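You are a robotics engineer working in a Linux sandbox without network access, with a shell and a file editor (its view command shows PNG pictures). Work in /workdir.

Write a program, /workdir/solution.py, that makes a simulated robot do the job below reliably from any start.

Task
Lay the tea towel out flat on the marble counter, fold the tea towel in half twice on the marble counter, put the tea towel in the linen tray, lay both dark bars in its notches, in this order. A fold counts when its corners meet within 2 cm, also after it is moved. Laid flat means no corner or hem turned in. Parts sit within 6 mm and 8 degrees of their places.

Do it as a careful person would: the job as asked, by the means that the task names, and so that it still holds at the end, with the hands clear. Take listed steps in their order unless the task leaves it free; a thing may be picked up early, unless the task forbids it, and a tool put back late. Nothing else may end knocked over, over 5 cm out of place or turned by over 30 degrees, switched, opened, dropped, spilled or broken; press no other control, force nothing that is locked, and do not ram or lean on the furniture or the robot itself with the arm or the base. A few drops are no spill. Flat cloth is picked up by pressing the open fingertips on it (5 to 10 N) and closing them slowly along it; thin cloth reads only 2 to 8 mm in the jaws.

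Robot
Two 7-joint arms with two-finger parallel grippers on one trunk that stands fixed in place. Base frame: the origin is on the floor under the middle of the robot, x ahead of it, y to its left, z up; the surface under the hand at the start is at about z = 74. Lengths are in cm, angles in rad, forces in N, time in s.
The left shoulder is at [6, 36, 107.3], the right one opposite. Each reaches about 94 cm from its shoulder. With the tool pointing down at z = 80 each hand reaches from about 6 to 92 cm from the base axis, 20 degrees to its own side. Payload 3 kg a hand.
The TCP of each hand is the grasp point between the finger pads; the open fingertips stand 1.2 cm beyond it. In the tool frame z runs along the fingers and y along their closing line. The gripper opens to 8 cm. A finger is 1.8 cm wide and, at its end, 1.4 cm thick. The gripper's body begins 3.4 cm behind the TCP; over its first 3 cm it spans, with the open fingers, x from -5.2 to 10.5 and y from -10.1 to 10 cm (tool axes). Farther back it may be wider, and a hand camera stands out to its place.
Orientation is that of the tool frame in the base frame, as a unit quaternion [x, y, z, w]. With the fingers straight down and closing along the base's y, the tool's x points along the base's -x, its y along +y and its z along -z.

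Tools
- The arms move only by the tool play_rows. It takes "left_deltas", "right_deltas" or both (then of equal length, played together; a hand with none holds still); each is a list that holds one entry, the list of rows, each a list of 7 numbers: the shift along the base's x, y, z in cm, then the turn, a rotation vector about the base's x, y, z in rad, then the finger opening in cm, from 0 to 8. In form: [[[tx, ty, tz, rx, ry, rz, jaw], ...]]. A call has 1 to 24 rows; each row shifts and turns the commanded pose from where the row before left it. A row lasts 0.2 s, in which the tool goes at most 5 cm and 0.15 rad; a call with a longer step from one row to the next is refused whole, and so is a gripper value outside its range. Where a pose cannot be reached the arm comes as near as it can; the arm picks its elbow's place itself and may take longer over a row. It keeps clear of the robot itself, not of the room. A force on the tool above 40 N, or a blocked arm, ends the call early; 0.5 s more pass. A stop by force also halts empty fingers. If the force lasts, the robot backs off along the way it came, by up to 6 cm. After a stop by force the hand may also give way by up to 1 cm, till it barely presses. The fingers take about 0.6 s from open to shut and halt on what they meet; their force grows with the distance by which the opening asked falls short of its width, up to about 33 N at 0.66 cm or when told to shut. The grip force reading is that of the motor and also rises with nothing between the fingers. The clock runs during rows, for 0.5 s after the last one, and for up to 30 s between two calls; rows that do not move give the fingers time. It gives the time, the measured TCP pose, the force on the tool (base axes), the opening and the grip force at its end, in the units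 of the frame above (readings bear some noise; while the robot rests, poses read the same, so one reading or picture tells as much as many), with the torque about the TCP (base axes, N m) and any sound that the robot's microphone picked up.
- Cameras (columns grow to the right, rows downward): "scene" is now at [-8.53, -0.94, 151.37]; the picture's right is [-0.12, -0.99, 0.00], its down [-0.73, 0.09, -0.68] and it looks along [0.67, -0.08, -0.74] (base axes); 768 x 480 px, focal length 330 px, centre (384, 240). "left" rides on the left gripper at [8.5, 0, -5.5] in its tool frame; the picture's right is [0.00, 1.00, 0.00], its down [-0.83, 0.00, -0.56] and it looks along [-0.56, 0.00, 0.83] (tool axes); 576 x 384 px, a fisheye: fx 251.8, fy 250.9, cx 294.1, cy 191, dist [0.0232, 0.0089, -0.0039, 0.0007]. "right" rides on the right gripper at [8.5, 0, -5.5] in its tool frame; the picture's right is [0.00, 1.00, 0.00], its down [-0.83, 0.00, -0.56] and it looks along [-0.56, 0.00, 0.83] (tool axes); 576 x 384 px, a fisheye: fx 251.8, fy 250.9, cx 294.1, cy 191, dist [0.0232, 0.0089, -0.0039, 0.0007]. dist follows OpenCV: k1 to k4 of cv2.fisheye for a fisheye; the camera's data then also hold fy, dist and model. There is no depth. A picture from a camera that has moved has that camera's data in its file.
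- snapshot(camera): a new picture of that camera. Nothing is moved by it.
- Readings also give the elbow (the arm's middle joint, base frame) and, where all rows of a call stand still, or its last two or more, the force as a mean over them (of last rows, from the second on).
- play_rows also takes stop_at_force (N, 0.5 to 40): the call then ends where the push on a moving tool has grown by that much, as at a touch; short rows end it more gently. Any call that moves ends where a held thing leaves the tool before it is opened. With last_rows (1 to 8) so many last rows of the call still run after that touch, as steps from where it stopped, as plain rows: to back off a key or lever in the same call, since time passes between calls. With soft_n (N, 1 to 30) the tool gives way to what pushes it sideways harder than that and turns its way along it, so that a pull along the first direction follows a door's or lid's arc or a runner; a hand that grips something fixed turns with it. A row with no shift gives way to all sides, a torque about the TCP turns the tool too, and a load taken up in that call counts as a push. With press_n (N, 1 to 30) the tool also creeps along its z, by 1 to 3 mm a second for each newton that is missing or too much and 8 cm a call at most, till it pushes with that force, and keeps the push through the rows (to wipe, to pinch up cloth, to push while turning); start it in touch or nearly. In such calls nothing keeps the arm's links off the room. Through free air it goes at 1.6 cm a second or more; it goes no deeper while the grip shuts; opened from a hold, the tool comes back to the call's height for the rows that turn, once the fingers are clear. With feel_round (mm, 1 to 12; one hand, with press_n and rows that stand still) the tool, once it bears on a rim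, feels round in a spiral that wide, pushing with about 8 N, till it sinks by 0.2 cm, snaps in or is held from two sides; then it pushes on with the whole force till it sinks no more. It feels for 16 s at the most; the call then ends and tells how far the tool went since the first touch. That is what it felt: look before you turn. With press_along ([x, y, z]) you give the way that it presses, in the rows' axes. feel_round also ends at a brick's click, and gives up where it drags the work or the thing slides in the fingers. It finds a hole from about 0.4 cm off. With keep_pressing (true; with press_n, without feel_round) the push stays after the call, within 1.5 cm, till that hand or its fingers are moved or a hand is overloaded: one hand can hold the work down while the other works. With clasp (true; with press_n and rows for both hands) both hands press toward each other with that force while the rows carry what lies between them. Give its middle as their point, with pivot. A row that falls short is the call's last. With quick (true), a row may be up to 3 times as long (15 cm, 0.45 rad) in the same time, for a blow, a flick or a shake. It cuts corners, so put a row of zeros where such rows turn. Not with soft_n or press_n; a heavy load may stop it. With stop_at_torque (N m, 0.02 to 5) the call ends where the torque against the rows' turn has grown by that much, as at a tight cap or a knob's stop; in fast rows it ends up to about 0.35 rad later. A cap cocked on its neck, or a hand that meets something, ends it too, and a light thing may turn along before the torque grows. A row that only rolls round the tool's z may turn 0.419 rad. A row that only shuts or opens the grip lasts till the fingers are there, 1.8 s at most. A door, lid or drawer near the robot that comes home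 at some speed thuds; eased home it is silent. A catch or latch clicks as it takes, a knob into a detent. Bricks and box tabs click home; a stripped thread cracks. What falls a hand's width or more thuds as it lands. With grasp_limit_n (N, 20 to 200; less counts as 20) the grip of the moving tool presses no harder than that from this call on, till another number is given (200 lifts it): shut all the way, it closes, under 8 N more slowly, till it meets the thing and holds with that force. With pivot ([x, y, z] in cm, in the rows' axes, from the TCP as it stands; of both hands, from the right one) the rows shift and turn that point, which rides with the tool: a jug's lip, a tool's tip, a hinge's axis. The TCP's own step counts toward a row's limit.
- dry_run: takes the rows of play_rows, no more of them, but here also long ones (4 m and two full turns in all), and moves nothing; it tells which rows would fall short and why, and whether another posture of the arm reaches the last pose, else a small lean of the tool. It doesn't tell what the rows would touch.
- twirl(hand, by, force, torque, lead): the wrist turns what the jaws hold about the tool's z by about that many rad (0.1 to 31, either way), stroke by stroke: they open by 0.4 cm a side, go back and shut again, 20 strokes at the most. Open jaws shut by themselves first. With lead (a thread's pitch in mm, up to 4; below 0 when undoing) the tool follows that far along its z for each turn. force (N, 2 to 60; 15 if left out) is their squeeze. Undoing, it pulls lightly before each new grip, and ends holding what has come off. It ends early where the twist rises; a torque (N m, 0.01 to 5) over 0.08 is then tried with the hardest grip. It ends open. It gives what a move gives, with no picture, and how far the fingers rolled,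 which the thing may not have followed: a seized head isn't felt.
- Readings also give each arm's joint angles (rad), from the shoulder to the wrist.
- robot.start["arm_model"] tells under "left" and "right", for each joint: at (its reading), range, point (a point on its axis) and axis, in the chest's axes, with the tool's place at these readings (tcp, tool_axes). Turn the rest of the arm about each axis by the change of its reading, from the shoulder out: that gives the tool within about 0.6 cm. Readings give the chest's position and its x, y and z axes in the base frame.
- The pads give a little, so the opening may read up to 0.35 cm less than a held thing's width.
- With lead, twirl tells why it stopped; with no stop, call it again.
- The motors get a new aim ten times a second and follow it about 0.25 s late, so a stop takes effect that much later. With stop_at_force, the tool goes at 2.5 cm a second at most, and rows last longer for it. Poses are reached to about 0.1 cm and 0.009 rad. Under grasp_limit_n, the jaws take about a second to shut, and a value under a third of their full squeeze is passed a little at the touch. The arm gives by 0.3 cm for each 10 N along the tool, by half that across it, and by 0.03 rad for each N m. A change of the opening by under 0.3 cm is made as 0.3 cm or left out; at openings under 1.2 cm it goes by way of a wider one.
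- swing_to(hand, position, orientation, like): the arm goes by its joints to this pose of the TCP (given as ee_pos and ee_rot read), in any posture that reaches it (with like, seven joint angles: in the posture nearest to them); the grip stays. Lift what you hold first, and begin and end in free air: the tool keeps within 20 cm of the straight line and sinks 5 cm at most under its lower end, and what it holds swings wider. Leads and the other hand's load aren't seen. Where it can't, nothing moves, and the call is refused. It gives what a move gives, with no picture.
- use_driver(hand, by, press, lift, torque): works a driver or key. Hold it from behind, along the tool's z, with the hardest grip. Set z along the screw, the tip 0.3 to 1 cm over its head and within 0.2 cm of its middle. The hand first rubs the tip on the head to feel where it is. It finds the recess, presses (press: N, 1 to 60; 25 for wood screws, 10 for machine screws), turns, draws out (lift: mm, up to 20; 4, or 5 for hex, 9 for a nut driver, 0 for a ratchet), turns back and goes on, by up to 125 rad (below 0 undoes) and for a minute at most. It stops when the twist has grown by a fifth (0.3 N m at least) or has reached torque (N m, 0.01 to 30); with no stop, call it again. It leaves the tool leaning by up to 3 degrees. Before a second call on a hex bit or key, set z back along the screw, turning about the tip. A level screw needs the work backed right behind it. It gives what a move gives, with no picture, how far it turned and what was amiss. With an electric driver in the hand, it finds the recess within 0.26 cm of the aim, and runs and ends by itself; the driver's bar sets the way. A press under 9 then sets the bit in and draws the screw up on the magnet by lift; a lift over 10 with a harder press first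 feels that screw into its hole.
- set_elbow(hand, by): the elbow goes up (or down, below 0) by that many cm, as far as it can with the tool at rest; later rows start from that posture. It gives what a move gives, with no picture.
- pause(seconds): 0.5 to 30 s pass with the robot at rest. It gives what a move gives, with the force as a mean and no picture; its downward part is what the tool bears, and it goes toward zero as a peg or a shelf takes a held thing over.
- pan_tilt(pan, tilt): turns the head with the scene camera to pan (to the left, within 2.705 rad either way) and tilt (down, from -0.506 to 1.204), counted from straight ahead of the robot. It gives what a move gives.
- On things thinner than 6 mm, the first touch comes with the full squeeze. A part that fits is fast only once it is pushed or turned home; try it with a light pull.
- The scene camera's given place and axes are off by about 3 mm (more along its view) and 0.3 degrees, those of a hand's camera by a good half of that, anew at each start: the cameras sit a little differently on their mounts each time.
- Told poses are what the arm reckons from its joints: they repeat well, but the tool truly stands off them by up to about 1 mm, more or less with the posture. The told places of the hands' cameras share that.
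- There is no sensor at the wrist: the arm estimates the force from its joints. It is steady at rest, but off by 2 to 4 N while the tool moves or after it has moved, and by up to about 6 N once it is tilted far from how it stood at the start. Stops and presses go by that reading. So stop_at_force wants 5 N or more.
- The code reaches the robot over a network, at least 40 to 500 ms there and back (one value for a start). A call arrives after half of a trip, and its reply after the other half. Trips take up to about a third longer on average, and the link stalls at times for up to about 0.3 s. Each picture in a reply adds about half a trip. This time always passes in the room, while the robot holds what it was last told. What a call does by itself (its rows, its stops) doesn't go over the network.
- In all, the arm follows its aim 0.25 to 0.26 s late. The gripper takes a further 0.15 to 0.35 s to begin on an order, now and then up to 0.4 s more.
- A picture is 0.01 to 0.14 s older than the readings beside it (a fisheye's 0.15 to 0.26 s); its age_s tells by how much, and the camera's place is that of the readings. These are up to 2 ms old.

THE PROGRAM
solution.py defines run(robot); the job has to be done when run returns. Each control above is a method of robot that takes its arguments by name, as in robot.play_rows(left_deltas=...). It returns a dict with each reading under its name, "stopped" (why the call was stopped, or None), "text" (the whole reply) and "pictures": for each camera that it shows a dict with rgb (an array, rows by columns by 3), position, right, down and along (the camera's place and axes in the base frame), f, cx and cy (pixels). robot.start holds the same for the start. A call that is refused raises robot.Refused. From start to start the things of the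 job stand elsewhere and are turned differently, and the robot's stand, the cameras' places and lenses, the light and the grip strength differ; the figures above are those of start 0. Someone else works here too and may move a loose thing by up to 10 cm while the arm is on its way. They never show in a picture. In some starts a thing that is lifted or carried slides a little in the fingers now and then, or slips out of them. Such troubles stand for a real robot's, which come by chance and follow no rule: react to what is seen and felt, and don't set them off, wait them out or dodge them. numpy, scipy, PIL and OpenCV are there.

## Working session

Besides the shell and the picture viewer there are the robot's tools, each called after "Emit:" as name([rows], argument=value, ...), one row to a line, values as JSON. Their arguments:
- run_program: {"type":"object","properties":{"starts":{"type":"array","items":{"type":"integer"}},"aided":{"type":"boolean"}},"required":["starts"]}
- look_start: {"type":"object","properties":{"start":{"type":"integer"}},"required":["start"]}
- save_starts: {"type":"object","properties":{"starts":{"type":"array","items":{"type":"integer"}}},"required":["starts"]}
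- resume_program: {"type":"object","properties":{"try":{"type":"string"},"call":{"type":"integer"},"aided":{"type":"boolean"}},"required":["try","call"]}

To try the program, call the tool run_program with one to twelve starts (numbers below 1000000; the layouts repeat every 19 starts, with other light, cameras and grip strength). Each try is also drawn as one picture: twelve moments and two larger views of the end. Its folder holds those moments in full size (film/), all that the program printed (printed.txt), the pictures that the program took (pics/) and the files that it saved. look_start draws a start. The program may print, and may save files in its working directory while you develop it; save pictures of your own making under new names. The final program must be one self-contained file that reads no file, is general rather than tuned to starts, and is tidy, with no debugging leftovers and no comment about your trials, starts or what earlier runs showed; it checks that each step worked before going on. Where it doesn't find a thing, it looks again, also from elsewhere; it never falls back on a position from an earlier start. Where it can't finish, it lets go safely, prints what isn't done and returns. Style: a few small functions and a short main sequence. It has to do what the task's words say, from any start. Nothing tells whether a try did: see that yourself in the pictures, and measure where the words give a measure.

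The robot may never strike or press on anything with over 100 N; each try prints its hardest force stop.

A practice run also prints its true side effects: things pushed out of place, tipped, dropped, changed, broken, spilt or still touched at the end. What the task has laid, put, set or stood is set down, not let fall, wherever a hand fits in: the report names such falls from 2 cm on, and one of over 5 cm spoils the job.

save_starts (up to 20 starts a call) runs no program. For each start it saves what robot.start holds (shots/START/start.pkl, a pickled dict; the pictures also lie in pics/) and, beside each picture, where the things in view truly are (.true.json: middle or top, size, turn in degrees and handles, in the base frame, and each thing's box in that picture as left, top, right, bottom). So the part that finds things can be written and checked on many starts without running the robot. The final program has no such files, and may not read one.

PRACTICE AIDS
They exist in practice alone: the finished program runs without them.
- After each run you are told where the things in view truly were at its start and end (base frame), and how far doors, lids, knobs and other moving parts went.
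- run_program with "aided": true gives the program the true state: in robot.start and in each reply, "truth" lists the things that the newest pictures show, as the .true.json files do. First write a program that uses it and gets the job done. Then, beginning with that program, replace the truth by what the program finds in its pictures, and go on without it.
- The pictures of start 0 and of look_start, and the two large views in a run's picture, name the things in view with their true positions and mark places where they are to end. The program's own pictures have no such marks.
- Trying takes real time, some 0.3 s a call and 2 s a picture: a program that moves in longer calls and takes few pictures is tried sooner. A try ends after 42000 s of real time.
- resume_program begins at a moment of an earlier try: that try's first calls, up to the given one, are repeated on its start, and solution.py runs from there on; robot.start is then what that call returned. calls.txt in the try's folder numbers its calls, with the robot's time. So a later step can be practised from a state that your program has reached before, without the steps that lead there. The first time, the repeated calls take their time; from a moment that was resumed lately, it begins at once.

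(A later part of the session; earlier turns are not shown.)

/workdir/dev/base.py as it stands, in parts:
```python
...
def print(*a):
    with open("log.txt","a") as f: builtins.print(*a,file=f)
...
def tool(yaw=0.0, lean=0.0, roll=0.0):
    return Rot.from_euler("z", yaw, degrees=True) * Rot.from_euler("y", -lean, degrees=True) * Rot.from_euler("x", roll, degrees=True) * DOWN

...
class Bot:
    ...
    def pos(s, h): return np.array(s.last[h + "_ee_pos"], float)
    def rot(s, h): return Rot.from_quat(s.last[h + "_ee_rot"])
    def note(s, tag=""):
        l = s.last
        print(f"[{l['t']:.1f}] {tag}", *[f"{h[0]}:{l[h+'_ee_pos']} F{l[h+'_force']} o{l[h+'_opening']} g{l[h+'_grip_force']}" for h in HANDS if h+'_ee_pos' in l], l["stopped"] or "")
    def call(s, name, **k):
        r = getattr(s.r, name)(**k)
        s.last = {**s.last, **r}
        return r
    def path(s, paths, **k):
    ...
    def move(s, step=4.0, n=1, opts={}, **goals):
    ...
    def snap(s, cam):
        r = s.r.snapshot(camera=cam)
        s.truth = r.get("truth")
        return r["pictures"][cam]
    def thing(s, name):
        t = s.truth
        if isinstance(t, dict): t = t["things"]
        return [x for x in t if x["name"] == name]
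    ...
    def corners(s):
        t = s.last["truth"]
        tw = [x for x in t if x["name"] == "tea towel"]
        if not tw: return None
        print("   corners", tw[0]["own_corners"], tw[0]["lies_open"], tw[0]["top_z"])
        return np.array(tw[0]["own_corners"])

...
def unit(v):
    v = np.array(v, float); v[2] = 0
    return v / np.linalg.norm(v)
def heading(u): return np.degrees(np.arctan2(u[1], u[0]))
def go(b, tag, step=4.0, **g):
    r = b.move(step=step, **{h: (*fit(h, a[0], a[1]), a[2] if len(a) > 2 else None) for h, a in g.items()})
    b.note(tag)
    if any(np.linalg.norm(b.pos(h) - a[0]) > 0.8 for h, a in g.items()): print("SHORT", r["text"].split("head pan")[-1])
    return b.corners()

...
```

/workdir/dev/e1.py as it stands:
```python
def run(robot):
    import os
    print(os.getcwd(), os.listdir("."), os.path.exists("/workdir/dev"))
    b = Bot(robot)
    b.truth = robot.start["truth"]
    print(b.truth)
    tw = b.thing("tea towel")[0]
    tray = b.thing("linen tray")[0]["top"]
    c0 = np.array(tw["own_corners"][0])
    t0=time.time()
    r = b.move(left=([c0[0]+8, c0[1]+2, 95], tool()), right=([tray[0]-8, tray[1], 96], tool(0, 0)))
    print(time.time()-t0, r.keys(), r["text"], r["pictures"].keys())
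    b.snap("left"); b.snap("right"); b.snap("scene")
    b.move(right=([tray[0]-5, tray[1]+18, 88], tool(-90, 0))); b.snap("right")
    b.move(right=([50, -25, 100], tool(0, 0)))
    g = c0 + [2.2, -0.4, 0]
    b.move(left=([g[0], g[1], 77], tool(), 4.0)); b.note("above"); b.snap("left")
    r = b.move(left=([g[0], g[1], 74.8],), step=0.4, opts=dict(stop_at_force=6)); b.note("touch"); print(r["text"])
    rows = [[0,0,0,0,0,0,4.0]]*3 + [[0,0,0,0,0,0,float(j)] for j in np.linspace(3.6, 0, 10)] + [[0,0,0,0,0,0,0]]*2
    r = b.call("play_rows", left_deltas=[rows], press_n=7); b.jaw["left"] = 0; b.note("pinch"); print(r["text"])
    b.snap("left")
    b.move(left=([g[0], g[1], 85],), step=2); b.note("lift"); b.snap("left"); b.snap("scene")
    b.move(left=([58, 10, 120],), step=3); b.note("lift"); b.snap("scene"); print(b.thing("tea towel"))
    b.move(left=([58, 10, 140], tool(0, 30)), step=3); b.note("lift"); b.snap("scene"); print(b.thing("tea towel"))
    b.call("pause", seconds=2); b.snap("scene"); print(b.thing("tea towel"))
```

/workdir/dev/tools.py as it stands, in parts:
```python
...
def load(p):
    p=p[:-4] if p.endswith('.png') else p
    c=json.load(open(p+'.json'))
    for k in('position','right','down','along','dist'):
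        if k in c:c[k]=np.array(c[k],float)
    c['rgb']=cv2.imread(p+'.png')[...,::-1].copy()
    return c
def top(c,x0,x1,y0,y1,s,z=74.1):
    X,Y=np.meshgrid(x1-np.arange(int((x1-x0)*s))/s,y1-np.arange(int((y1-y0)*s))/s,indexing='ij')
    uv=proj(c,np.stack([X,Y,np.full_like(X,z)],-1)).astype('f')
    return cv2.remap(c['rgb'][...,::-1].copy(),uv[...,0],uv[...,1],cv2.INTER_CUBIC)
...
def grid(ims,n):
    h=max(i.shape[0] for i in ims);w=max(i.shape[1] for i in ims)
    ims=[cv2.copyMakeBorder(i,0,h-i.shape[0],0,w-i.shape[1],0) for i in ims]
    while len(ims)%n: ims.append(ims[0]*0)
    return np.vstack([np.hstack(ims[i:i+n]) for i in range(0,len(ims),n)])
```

View /workdir/v/b.png

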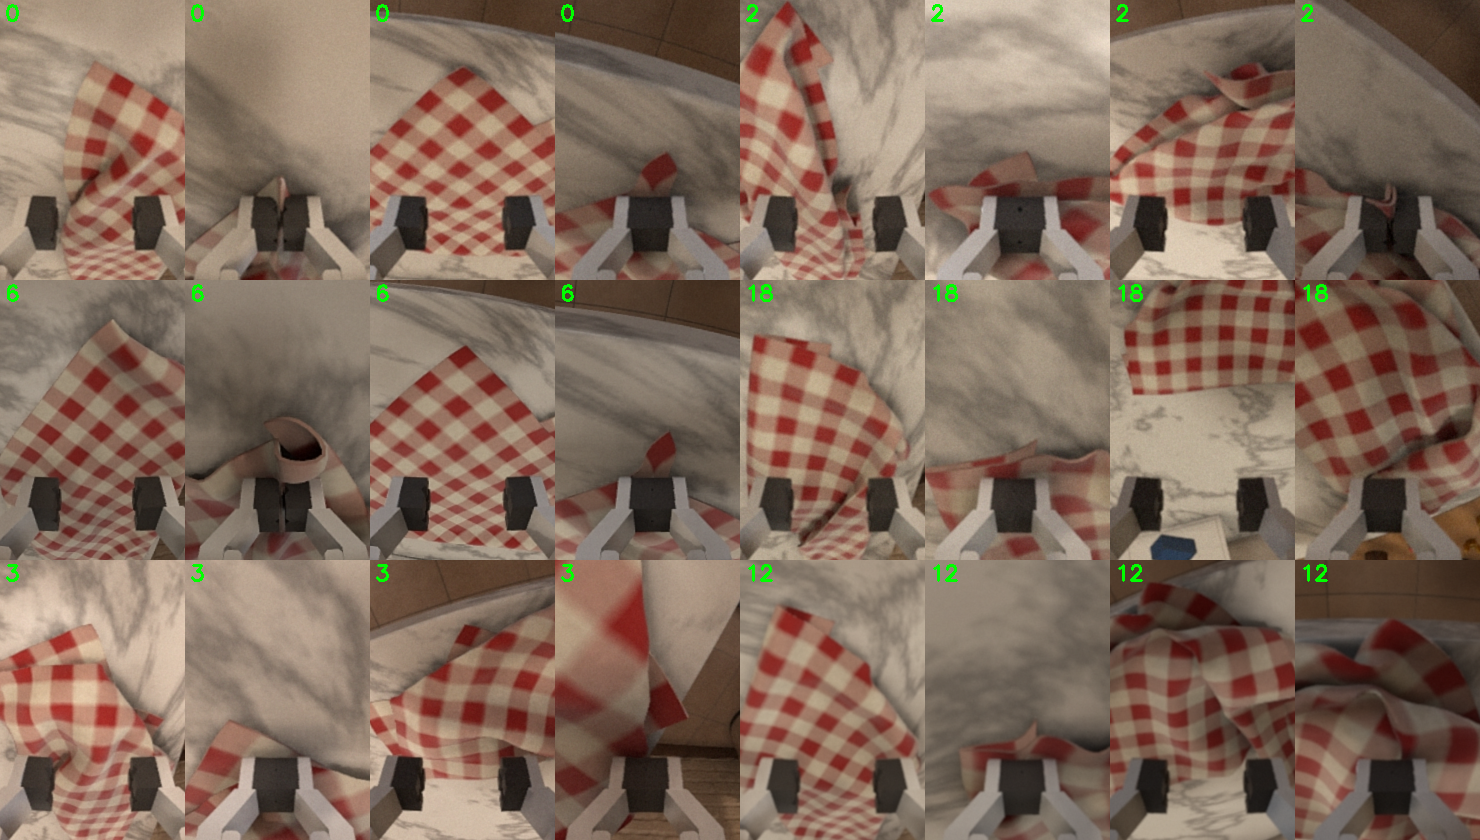

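View /workdir/v/a.png

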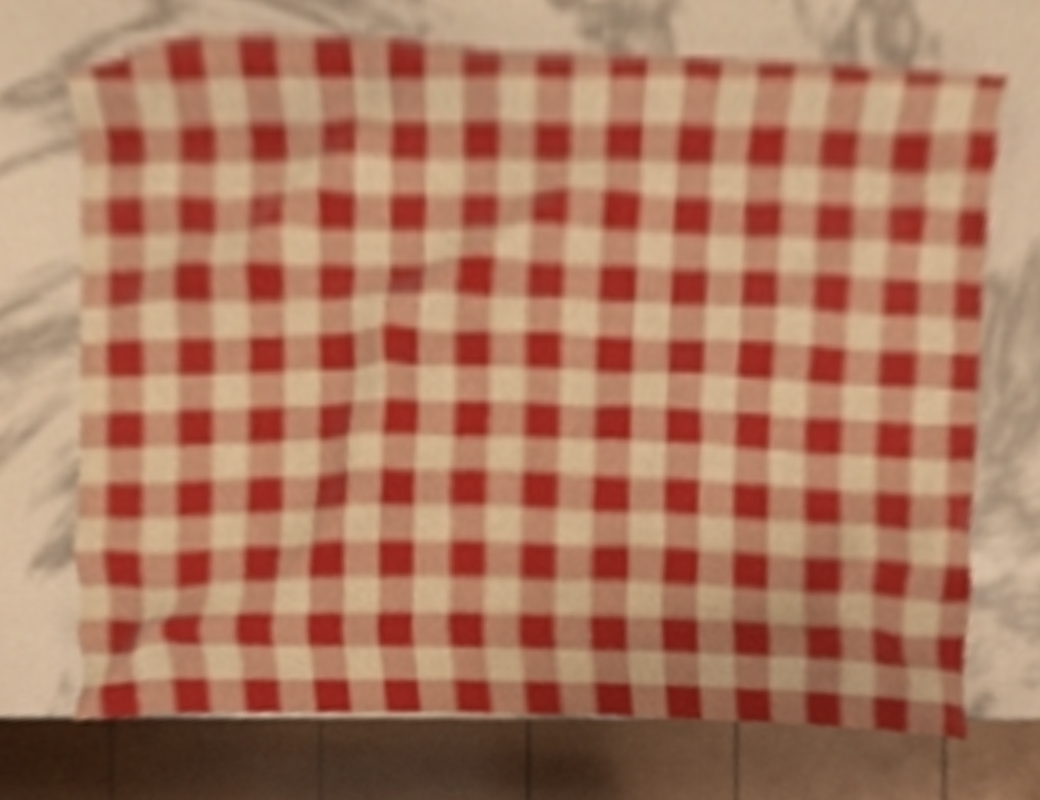

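```bash
cd /workdir && cat > dev/e5.py <<'EOF'
def close(b, hs, w, mode, force):
    z = lambda js: {k + "_deltas": [[[0,0,0,0,0,0,float(j)] for j in js]] for k in hs}
    if mode == "slow":
        b.call("play_rows", **z([w]*2 + list(np.linspace(w, 1.3, int(np.ceil((w-1.3)/.5))+1)[1:])), press_n=force)
        b.call("play_rows", **z([0]))
    elif mode == "slowall":
        b.call("play_rows", **z([w]*2 + list(np.linspace(w, 0, int(np.ceil(w/.5))+1)[1:])), press_n=force)
    elif mode == "fast":
        b.call("play_rows", **z([w]*3), press_n=force)
        b.call("play_rows", **z([0]))
    elif mode == "limit":
        b.call("play_rows", **z([w]*3 + [0]), press_n=force, grasp_limit_n=40)
    for k in hs: b.jaw[k] = 0
def run(robot):
    b = Bot(robot); b.call("pause", seconds=0.5); b.snap("left")
    C = np.array(b.thing("tea towel")[0]["own_corners"])
    hs = ["left", "right"]
    trials = [("pleat", 3.2, "slow", 7), ("pleat", 5, "slow", 7), ("pleat", 5, "fast", 7), ("pleat", 3.2, "fast", 7),
              ("hem", 4, "slow", 7), ("hem", 4, "fast", 7), ("hem", 6, "slow", 7), ("bias", 3.2, "slow", 7), ("bias", 5, "slow", 7), ("bias", 5, "fast", 7)]
    for n, (kind, w, mode, force) in enumerate(trials):
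        t = (0.3, 0.75, 0.52)[n % 3]
        G = {}
        for h, (a, c), s in (("left", (0, 3), -1), ("right", (1, 2), 1)):
            p = C[a] + (C[c] - C[a]) * t; p[2] = 0
            ins, yaw = {"pleat": (1.0, 90 * s), "hem": (0.3, 0), "bias": (3.5, 45 * s)}[kind]
            G[h] = (p + [0, s * ins, 0], tool(yaw))
        up = lambda z, j, dy=0: {h: (G[h][0] + [0, dy * (1 if h == "left" else -1), z], G[h][1], j) for h in hs}
        b.move(**up(78, w)); b.move(step=1.5, **up(75.4, w))
        t0 = b.last["t"]
        close(b, hs, w, mode, force)
        res = [(b.last[h + "_opening"], b.last[h + "_grip_force"], b.last[h + "_ee_pos"][2], b.last[h + "_force"][2]) for h in hs]
        t1 = b.last["t"] - t0
        b.move(step=1.5, **up(78.5, 0))
        builtins.print(n, kind, w, mode, round(t1, 1), res, [(b.last[h + "_opening"], b.last[h + "_grip_force"]) for h in hs], (b.last["stopped"] or "")[:60])
        for h in hs: b.snap(h)
        b.move(step=1.5, **up(76, 0)); b.move(**up(76, 5)); b.move(**up(80, 5))
        C2 = b.corners()
        if C2 is not None: C = C2
    go(b, "look", left=([48, 16, 108], tool(0), 8), right=([48, -19, 108], tool(0), 8)); b.snap("left")
EOF
cat dev/base.py dev/e5.py > solution.py
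```

```text
(no output)
```

Emit:
resume_program(try="005_start2", call=49, aided=true)

```text
start 2: the program ran to its end; ended at 251 s after 104 calls; force stops 0; side effects: none; picture: runs/006_start2/film.png
truly, at the start (base frame, cm): tea towel middle [63.0, 27.7, 75.9], its own corners [[47.2, 24.6, 74.1], [60.1, 20.1, 74.1], [71.7, 35.6, 74.1], [67.3, 35.6, 74.7]], 21% lying open; marble counter top [69.9, -4.0, 74.0], turned 90.0 degrees; linen tray top [68.5, -42.0, 74.8], turned -90.0 degrees; dark bar middle [45.6, -32.2, 74.8], turned -95.0 degrees; dark bar middle [50.4, -37.3, 74.8], turned -91.0 degrees; linen tray middle [68.5, -42.0, 76.3], turned -90.0 degrees; wing nut middle [50.0, 52.5, 75.2], turned -120.0 degrees
truly, at the end (base frame, cm): tea towel middle [58.5, 15.8, 74.4], its own corners [[44.5, 38.4, 74.7], [43.2, -5.9, 74.1], [72.9, -6.8, 74.1], [71.6, 38.6, 74.1]], 80% lying open; marble counter top [69.9, -4.0, 74.0], turned 90.0 degrees; linen tray top [68.5, -42.0, 74.8], turned -90.0 degrees; dark bar middle [45.6, -32.2, 74.8], turned -95.0 degrees; dark bar middle [50.4, -37.3, 74.8], turned -91.0 degrees
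truly, parts that move: blue mailer left front ear turns from 90 (shut) to 0 (open) degrees: -0 at the start, -0 to -0 on the way, -0 at the end; blue mailer front wall turns from 90 (shut) to 0 (open) degrees: 0 at the start, 0 to 0 on the way, 0 at the end; blue mailer right front ear turns from 90 (shut) to 0 (open) degrees: -0 at the start, -0 to -0 on the way, -0 at the end
0 pleat 3.2 slow 3.8 [(0.0, 18.7, 75.4, 6.1), (0.0, 18.5, 75.41, 7.2)] [(0.0, 18.9), (0.0, 18.7)] stopped in row 3 (right hand): the held thing left the tool;
1 pleat 5 slow 10.2 [(0.38, 3.5, 75.39, 7.7), (0.3, 4.0, 75.41, 6.7)] [(0.25, 24.0), (0.3, 3.5)] 
2 pleat 5 fast 7.0 [(1.1, 23.8, 75.37, 7.6), (0.35, 4.5, 75.43, 5.9)] [(1.1, 24.2), (0.33, 5.1)] 
3 pleat 3.2 fast 7.0 [(0.33, 3.2, 75.39, 9.0), (0.2, 24.2, 75.4, 5.6)] [(0.2, 24.1), (0.2, 24.7)] 
4 hem 4 slow 8.8 [(0.4, 3.8, 75.38, 6.8), (0.17, 23.6, 75.46, 7.3)] [(0.4, 4.4), (0.2, 23.9)] 
5 hem 4 fast 2.9 [(0.23, 23.9, 75.36, 8.1), (0.4, 23.9, 75.51, 9.8)] [(0.23, 23.9), (0.23, 23.8)] 
6 hem 6 slow 9.3 [(0.2, 24.0, 75.42, 3.9), (0.23, 2.8, 75.42, 0.2)] [(0.2, 24.3), (0.25, 2.9)] 
7 bias 3.2 slow 4.1 [(0.0, 18.8, 75.42, 6.5), (0.0, 18.6, 75.4, 6.1)] [(0.0, 18.9), (0.0, 19.0)] 
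8 bias 5 slow 9.4 [(0.42, 3.6, 75.39, 8.2), (0.38, 7.0, 75.4, 8.0)] [(0.0, 18.4), (0.25, 4.4)] stopped in row 3 (left hand): the held thing left the tool; 
9 bias 5 fast 7.0 [(0.25, 6.5, 75.39, 6.0), (0.2, 24.1, 75.41, 5.0)] [(0.25, 7.4), (0.17, 23.8)]
```

```bash
cd /workdir; d=$(ls -d runs/006*); echo $d; cat $d/printed.txt; python3 -c "
import sys;sys.path.insert(0,'dev')
from tools import *
out=[]
for h in ('left','right'):
    r=sorted(glob.glob(f'$d/pics/*{h}.png'))
    r=r[-11:-1] if h=='left' else r[-10:]
    for i,p in enumerate(r):
        im=cv2.imread(p)[150:340,220:368].copy();cv2.putText(im,str(i),(5,20),0,.7,(0,255,0),2)
        out.append(im)
a=grid(out,10)
l=sorted(glob.glob(f'$d/pics/*left.png'))
cv2.imwrite('v/b.png',grid([a,top(load(l[-1]),36,76,-10,42,10)],1))
"
```

```text
runs/006_start2
0 pleat 3.2 slow 3.8 [(0.0, 18.7, 75.4, 6.1), (0.0, 18.5, 75.41, 7.2)] [(0.0, 18.9), (0.0, 18.7)] stopped in row 3 (right hand): the held thing left the tool;
1 pleat 5 slow 10.2 [(0.38, 3.5, 75.39, 7.7), (0.3, 4.0, 75.41, 6.7)] [(0.25, 24.0), (0.3, 3.5)] 
2 pleat 5 fast 7.0 [(1.1, 23.8, 75.37, 7.6), (0.35, 4.5, 75.43, 5.9)] [(1.1, 24.2), (0.33, 5.1)] 
3 pleat 3.2 fast 7.0 [(0.33, 3.2, 75.39, 9.0), (0.2, 24.2, 75.4, 5.6)] [(0.2, 24.1), (0.2, 24.7)] 
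4 hem 4 slow 8.8 [(0.4, 3.8, 75.38, 6.8), (0.17, 23.6, 75.46, 7.3)] [(0.4, 4.4), (0.2, 23.9)] 
5 hem 4 fast 2.9 [(0.23, 23.9, 75.36, 8.1), (0.4, 23.9, 75.51, 9.8)] [(0.23, 23.9), (0.23, 23.8)] 
6 hem 6 slow 9.3 [(0.2, 24.0, 75.42, 3.9), (0.23, 2.8, 75.42, 0.2)] [(0.2, 24.3), (0.25, 2.9)] 
7 bias 3.2 slow 4.1 [(0.0, 18.8, 75.42, 6.5), (0.0, 18.6, 75.4, 6.1)] [(0.0, 18.9), (0.0, 19.0)] 
8 bias 5 slow 9.4 [(0.42, 3.6, 75.39, 8.2), (0.38, 7.0, 75.4, 8.0)] [(0.0, 18.4), (0.25, 4.4)] stopped in row 3 (left hand): the held thing left the tool; 
9 bias 5 fast 7.0 [(0.25, 6.5, 75.39, 6.0), (0.2, 24.1, 75.41, 5.0)] [(0.25, 7.4), (0.17, 23.8)] 
```

View /workdir/v/b.png

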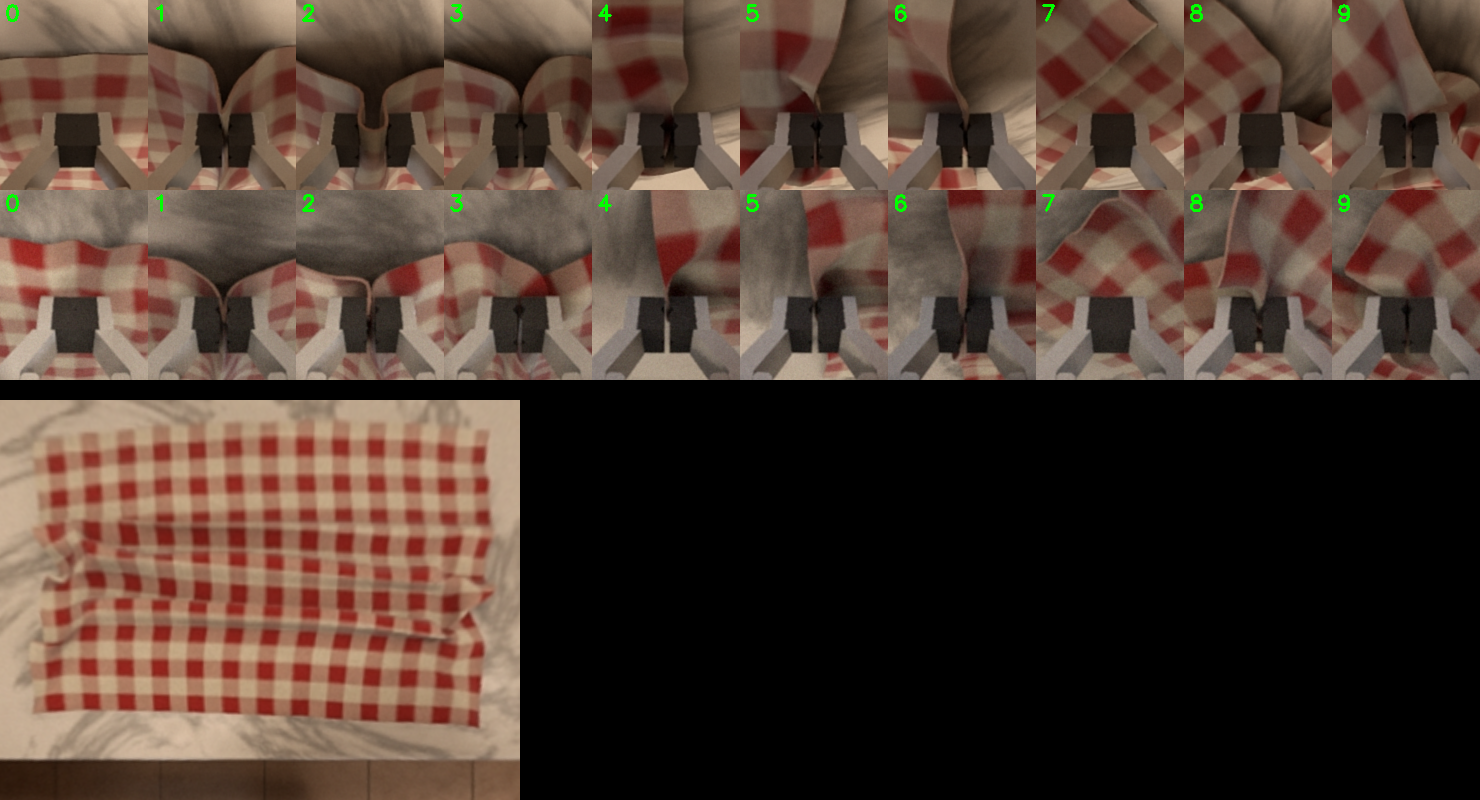

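```bash
cd /workdir && cat >> dev/base.py <<'EOF'
def ry(a): return Rot.from_euler("y", -a, degrees=True)
def rx(a): return Rot.from_euler("x", a, degrees=True)
def hem_pinch(b, G, w=4.4, force=7, z=75.4):
    hs = list(G)
    up = lambda z: {h: (np.array([G[h][0][0], G[h][0][1], z]), G[h][1], w) for h in hs}
    b.move(**up(82)); b.move(step=2.5, **up(z))
    zz = lambda js: {k + "_deltas": [[[0,0,0,0,0,0,float(j)] for j in js]] for k in hs}
    b.call("play_rows", **zz([w]*2 + list(np.linspace(w, 1.4, 5)[1:])), press_n=force); b.note("press")
    b.call("play_rows", **zz([0])); b.note("shut")
    for h in hs: b.jaw[h] = 0; b.snap(h)
def curve(b, step=2.5, **W):
    pts = {h: [(b.pos(h), b.rot(h))] + [(np.array(p, float), R) for p, R in w] for h, w in W.items()}
    out = {h: [] for h in W}
    for i in range(len(next(iter(W.values())))):
        n = max(max(int(np.ceil(np.linalg.norm(q[i+1][0] - q[i][0]) / step)), int(np.ceil((q[i+1][1] * q[i][1].inv()).magnitude() / .14))) for q in pts.values())
        for h, q in pts.items():
            (p, P), (r, Q) = q[i], q[i+1]
            out[h] += [(p + (r - p) * a, Rot.from_rotvec((Q * P.inv()).as_rotvec() * a) * P, b.jaw[h]) for a in np.arange(1, n + 1) / n]
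    b.path(out); b.note("curve")
    return b.corners()
EOF
cat > dev/e6.py <<'EOF'
F, cy = 40.4, -4
def near_pinch(b, C):
    o = np.argsort(C[:, 0])[:2]; o = o[np.argsort(-C[o, 1])]
    a, c = C[o[0]], C[o[1]]; e = unit(c - a); n = np.array([-e[1], e[0], 0])
    hem_pinch(b, {"left": (a + 1.6 * e + 0.2 * n, tool(heading(e))), "right": (c - 1.6 * e + 0.2 * n, tool(heading(-e)))})
    return o
def look(b):
    go(b, "look", left=([F+8, cy+22, 106], tool(0), 4.4), right=([F+6, cy-18, 104], tool(0), 4.4)); b.snap("left")
    C = np.array(b.thing("tea towel")[0]["own_corners"])
    builtins.print(C.tolist(), b.thing("tea towel")[0]["lies_open"], b.thing("tea towel")[0]["top_z"])
    return C
def run(robot):
    b = Bot(robot); b.call("pause", seconds=0.5); b.snap("left")
    C = np.array(b.thing("tea towel")[0]["own_corners"])
    C[:2, 0] += [0.4, 1.0]
    near_pinch(b, C)
    yl, yr = cy + 37.5, cy - 4
    both = lambda pts, **k: curve(b, left=[([x, yl, z], ry(l) * tool(-90)) for x, z, l in pts], right=[([x, yr, z], ry(l) * tool(90)) for x, z, l in pts], **k)
    both([(F+4, 90, 0), (F+4, 111, 0), (F-3, 111, 0)], step=3.5); b.snap("scene")
    both([(F-3, 98, 0), (F+10, 84, 10), (F+24, 80, 30), (F+34, 77, 30)], step=2.5); b.snap("scene"); b.snap("left"); b.snap("right")
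    b.move(left=(None, None, 3.5), right=(None, None, 3.5)); b.corners(); b.snap("left"); b.snap("right")
    both([(F+34, 83, 30)])
    C = look(b)
    # fold 1
    o = near_pinch(b, C)
    far = [k for k in range(4) if k not in o]; far = sorted(far, key=lambda k: -C[k, 1])
    yl, yr = b.pos("left")[1], b.pos("right")[1]
    both([(F+0, 82, 0), (F+2, 96, 0)], step=2.5); b.snap("left"); b.snap("right")
    C = np.array(b.thing("tea towel")[0]["own_corners"]); xf = C[far, 0].mean(); print("far", C[far])
    both([(xf-12, 91, 0), (xf-6, 85, 0), (xf-3, 80, 0)], step=2); b.snap("left"); b.snap("right")
    C = np.array(b.thing("tea towel")[0]["own_corners"]); print("far", C[far])
    curve(b, step=1.5, left=[([C[far[0], 0] - 1.2, C[far[0], 1] - 1.6, 76], tool(-90))], right=[([C[far[1], 0] - 1.2, C[far[1], 1] + 1.6, 76], tool(90))])
    b.snap("left"); b.snap("right")
    b.move(left=(None, None, 4), right=(None, None, 4)); b.corners(); b.snap("left"); b.snap("right")
    b.move(left=(b.pos("left") + [0, 0, 6],), right=(b.pos("right") + [0, 0, 6],))
    C = look(b)
    # fold 2
    l = (C[o[0]] + C[far[0]]) / 2; r = (C[o[1]] + C[far[1]]) / 2
    e = unit(r - l); n = np.array([-e[1], e[0], 0])
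    b.move(right=([F+6, cy-40, 104], tool(0)))
    p = l - 8.4 * n + 0.2 * e
    hem_pinch(b, {"left": (p, tool(heading(n)))})
    R = tool(heading(n)); q = r - 8.4 * n
    at = lambda s, z: [*(p + e * s)[:2], z]
    curve(b, left=[(at(1, 82), R), (at(8, 91), R), (at(20, 94), R)]); b.snap("left"); b.snap("scene")
    curve(b, left=[(at(31, 89), R), (at(38, 82), R)]); b.snap("left")
    C = np.array(b.thing("tea towel")[0]["own_corners"]); r = (C[o[1]] + C[far[1]]) / 2; q = r - 8.4 * n - 1.2 * e
    curve(b, step=1.5, left=[([q[0], q[1], 76.4], R)]); b.snap("left")
    b.move(left=(None, None, 4)); b.corners(); b.snap("left")
    b.move(left=(b.pos("left") + [0, 0, 6],))
    C = look(b)
EOF
cat dev/base.py dev/e6.py > solution.py
```

```text
(no output)
```

Emit:
resume_program(try="005_start2", call=49, aided=true)

```text
start 2: the program ran to its end; ended at 180 s after 60 calls; force stops 0; side effects: none; picture: runs/007_start2/film.png
truly, at the start (base frame, cm): tea towel middle [63.0, 27.7, 75.9], its own corners [[47.2, 24.6, 74.1], [60.1, 20.1, 74.1], [71.7, 35.6, 74.1], [67.3, 35.6, 74.7]], 21% lying open; marble counter top [69.9, -4.0, 74.0], turned 90.0 degrees; linen tray top [68.5, -42.0, 74.8], turned -90.0 degrees; dark bar middle [45.6, -32.2, 74.8], turned -95.0 degrees; dark bar middle [50.4, -37.3, 74.8], turned -91.0 degrees; linen tray middle [68.5, -42.0, 76.3], turned -90.0 degrees; wing nut middle [50.0, 52.5, 75.2], turned -120.0 degrees
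truly, at the end (base frame, cm): tea towel middle [52.6, 1.7, 74.5], its own corners [[58.6, -9.5, 74.3], [59.8, -8.3, 74.5], [59.0, -8.5, 74.2], [60.4, -9.7, 74.5]], 24% lying open; marble counter top [69.9, -4.0, 74.0], turned 90.0 degrees; linen tray top [68.5, -42.0, 74.8], turned -90.0 degrees; dark bar middle [45.6, -32.2, 74.8], turned -95.0 degrees; dark bar middle [50.4, -37.3, 74.8], turned -91.0 degrees; linen tray middle [68.5, -42.0, 76.3], turned -90.0 degrees
truly, parts that move: blue mailer front wall turns from 90 (shut) to 0 (open) degrees: 0 at the start, 0 to 0 on the way, 0 at the end; blue mailer right front ear turns from 90 (shut) to 0 (open) degrees: -0 at the start, -0 to -0 on the way, -0 at the end; blue mailer left front ear turns from 90 (shut) to 0 (open) degrees: -0 at the start, -0 to -0 on the way, -0 at the end; blue mailer right outer wall turns from 90 (shut) to 0 (open) degrees: -0 at the start, -0 to -0 on the way, -0 at the end; blue mailer right inner wall turns from 90 (shut) to 0 (open) degrees: -0 at the start, -0 to -0 on the way, -0 at the end
[[73.4, 34.4, 76.5], [75.1, -9.9, 74.9], [44.3, -11.1, 74.5], [43.4, 34.5, 74.8]] 0.91 76.5
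[[58.4, 34.4, 75.3], [59.9, -10.2, 75.4], [59.2, -10.5, 74.3], [59.9, 34.4, 75.7]] 0.47 75.7
[[58.6, -9.5, 74.3], [59.8, -8.3, 74.5], [59.0, -8.5, 74.2], [60.4, -9.7, 74.5]] 0.24 76.5
```

```bash
cd /workdir; d=$(ls -d runs/007*); echo $d; cut -c1-175 $d/log.txt | sed -E 's/F\[[^]]*\]//g'; cat > dev/sheet.py <<'EOF'
import sys;sys.path.insert(0,'/workdir/dev')
from tools import *
d=sys.argv[1]; n=int(sys.argv[2]); sc=float(sys.argv[3])
ps=sorted(p for p in glob.glob(d+'/pics/*.png') if not os.path.basename(p).startswith('000'))
if len(sys.argv)>4: ps=eval('ps['+sys.argv[4]+']')
out=[]
for p in ps:
    im=cv2.imread(p)
    im=im[0:384,96:672] if 'scene' in p else im
    im=cv2.resize(im[:340,48:528],None,fx=sc,fy=sc,interpolation=cv2.INTER_AREA)
    cv2.putText(im,os.path.basename(p)[:-4],(5,14),0,.45,(0,255,0),1); out.append(im)
cv2.imwrite('/workdir/v/a.png',grid(out,n))
EOF
python3 dev/sheet.py $d 6 0.55
```

```text
runs/007_start2
[94.4] press l:[40.52, 36.38, 75.42]  o1.25 g0.2 r:[40.3, -4.71, 75.37]  o1.3 g0.7 
[100.6] shut l:[40.61, 36.37, 75.4]  o0.23 g23.9 r:[40.14, -4.69, 75.42]  o0.47 g3.1 
[105.3] curve l:[37.48, 33.53, 110.98]  o0.23 g23.5 r:[37.54, -7.99, 110.95]  o0.25 g23.4 
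   corners [[37.5, 33.7, 111.1], [37.5, -9.7, 109.6], [39.0, -10.0, 77.1], [38.1, 34.7, 77.4]] 0.13 111.1
[112.9] curve l:[74.2, 33.51, 76.95]  o0.23 g24.4 r:[74.34, -8.0, 76.94]  o0.25 g23.8 
   corners [[74.2, 33.7, 77.0], [74.9, -9.7, 75.8], [44.3, -11.1, 74.5], [43.3, 34.5, 74.8]] 0.9 77.0
   corners [[73.4, 34.4, 76.5], [75.1, -9.9, 74.9], [44.3, -11.1, 74.5], [43.4, 34.5, 74.8]] 0.91 76.5
[117.1] curve l:[74.41, 33.51, 82.93]  o3.52 g0.0 r:[74.43, -7.95, 83.03]  o3.55 g0.2 
   corners [[73.4, 34.4, 76.5], [75.1, -9.9, 74.9], [44.3, -11.1, 74.5], [43.4, 34.5, 74.8]] 0.91 76.5
[120.2] look l:[48.33, 17.98, 106.06]  o4.42 g0.0 r:[46.33, -22.07, 103.95]  o4.45 g0.2 
   corners [[73.4, 34.4, 76.5], [75.1, -9.9, 74.9], [44.3, -11.1, 74.5], [43.4, 34.5, 74.8]] 0.91 76.5
[128.1] press l:[43.68, 32.86, 75.34]  o1.25 g0.4 r:[44.6, -9.51, 75.4]  o1.25 g1.1 
[133.8] shut l:[43.64, 32.86, 75.35]  o0.47 g4.8 r:[44.59, -9.52, 75.4]  o0.45 g4.0 
[137.2] curve l:[42.42, 32.93, 95.78]  o0.2 g24.0 r:[42.23, -9.61, 95.63]  o0.2 g24.4 
   corners [[57.4, 34.0, 76.1], [58.9, -10.5, 75.0], [42.2, -10.8, 95.5], [42.4, 34.1, 96.2]] 0.54 96.2
far [[ 57.4  34.   76.1]
 [ 58.9 -10.5  75. ]]
[141.0] curve l:[55.16, 32.83, 80.03]  o0.2 g24.3 r:[55.23, -9.49, 80.0]  o0.2 g24.3 
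   corners [[57.4, 34.0, 76.1], [58.8, -10.5, 75.0], [55.2, -10.7, 79.9], [55.2, 34.0, 80.4]] 0.47 80.4
far [[ 57.4  34.   76.1]
 [ 58.8 -10.5  75. ]]
[143.1] curve l:[56.16, 32.44, 75.98]  o0.2 g24.6 r:[57.54, -8.88, 76.04]  o0.2 g24.2 
   corners [[57.1, 34.3, 75.6], [59.3, -10.4, 74.8], [57.5, -10.1, 76.0], [56.2, 33.6, 76.4]] 0.47 76.4
   corners [[58.8, 34.3, 75.1], [60.4, -10.2, 74.6], [59.3, -10.5, 74.3], [57.2, 33.2, 77.5]] 0.47 77.5
[150.1] look l:[48.47, 18.0, 106.01]  o4.4 g0.0 r:[46.39, -21.98, 104.04]  o4.4 g0.0 
   corners [[58.4, 34.4, 75.3], [59.9, -10.2, 75.4], [59.2, -10.5, 74.3], [59.9, 34.4, 75.7]] 0.47 75.7
[159.0] press l:[50.71, 34.15, 75.45]  o1.32 g1.0 r:[46.39, -44.0, 103.99]  o4.4 g0.1 
[164.7] shut l:[50.75, 34.11, 75.44]  o0.7 g11.3 r:[46.39, -44.01, 103.99]  o4.4 g0.0 
[168.3] curve l:[50.87, 14.19, 93.82]  o0.7 g10.8 r:[46.41, -43.99, 103.99]  o4.4 g0.0 
   corners [[51.8, 20.2, 90.2], [59.4, -8.1, 75.3], [58.9, -8.3, 74.3], [52.2, 19.4, 88.7]] 0.27 95.5
[171.6] curve l:[51.03, -3.9, 82.01]  o0.7 g10.1 r:[46.41, -44.01, 103.98]  o4.4 g0.0 
   corners [[55.5, 0.6, 79.8], [59.4, -8.1, 75.4], [58.9, -8.3, 74.3], [57.6, 0.6, 78.3]] 0.23 83.1
[173.6] curve l:[50.77, -7.08, 76.42]  o0.7 g10.7 r:[46.39, -44.0, 104.0]  o4.4 g0.1 
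   corners [[54.7, -3.1, 76.5], [59.5, -8.3, 75.2], [59.0, -8.5, 74.2], [58.2, -3.5, 78.1]] 0.22 78.3
   corners [[58.5, -9.5, 74.5], [59.7, -8.3, 74.6], [59.0, -8.5, 74.2], [60.3, -9.8, 74.7]] 0.24 76.6
[179.2] look l:[48.28, 18.0, 106.03]  o4.4 g0.1 r:[46.36, -21.95, 104.01]  o4.4 g0.1 
   corners [[58.6, -9.5, 74.3], [59.8, -8.3, 74.5], [59.0, -8.5, 74.2], [60.4, -9.7, 74.5]] 0.24 76.5
```

View /workdir/v/a.png

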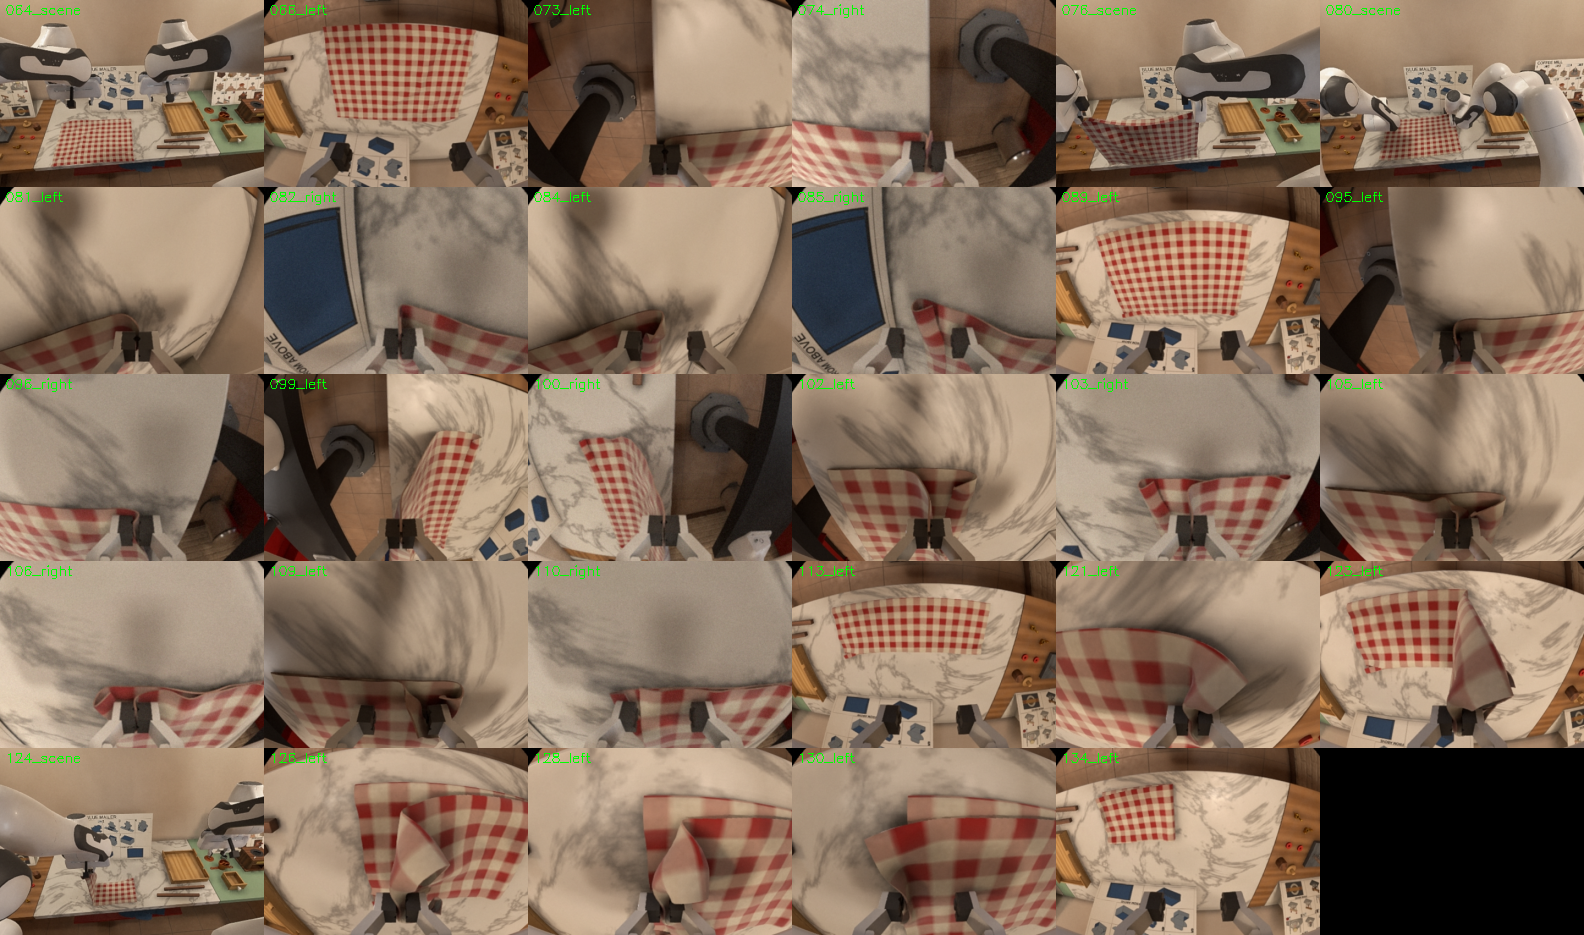

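```bash
cd /workdir; ls dev runs | tr '\n' ' '; python3 -c "
import sys;sys.path.insert(0,'dev')
from tools import *
d='runs/007_start2/pics/'
r=lambda n:cv2.resize(cv2.imread(d+n+'.png')[150:330,170:420],None,fx=1.5,fy=1.5,interpolation=cv2.INTER_CUBIC)
a=grid([r(n) for n in ('073_left','074_right','081_left','082_right','084_left','085_right','095_left','096_right')],4)
b=np.hstack([top(load(d+n),38,80,-14,38,9.6) for n in ('089_left','113_left','134_left')])
cv2.imwrite('v/a.png',grid([a,b],1)[:a.shape[0]+b.shape[0]])
"
```

```text
dev: base.py e1.py e2.py e3.py e4.py e5.py e6.py sheet.py tools.py  runs: 002_start0 003_start0 003_start1 003_start7 003_start8 004_start0 004_start1 004_start15 004_start16 004_start4 004_start7 004_start8 004_start9 005_start0 005_start12 005_start18 005_start2 005_start3 005_start6 006_start2 007_start2 
```

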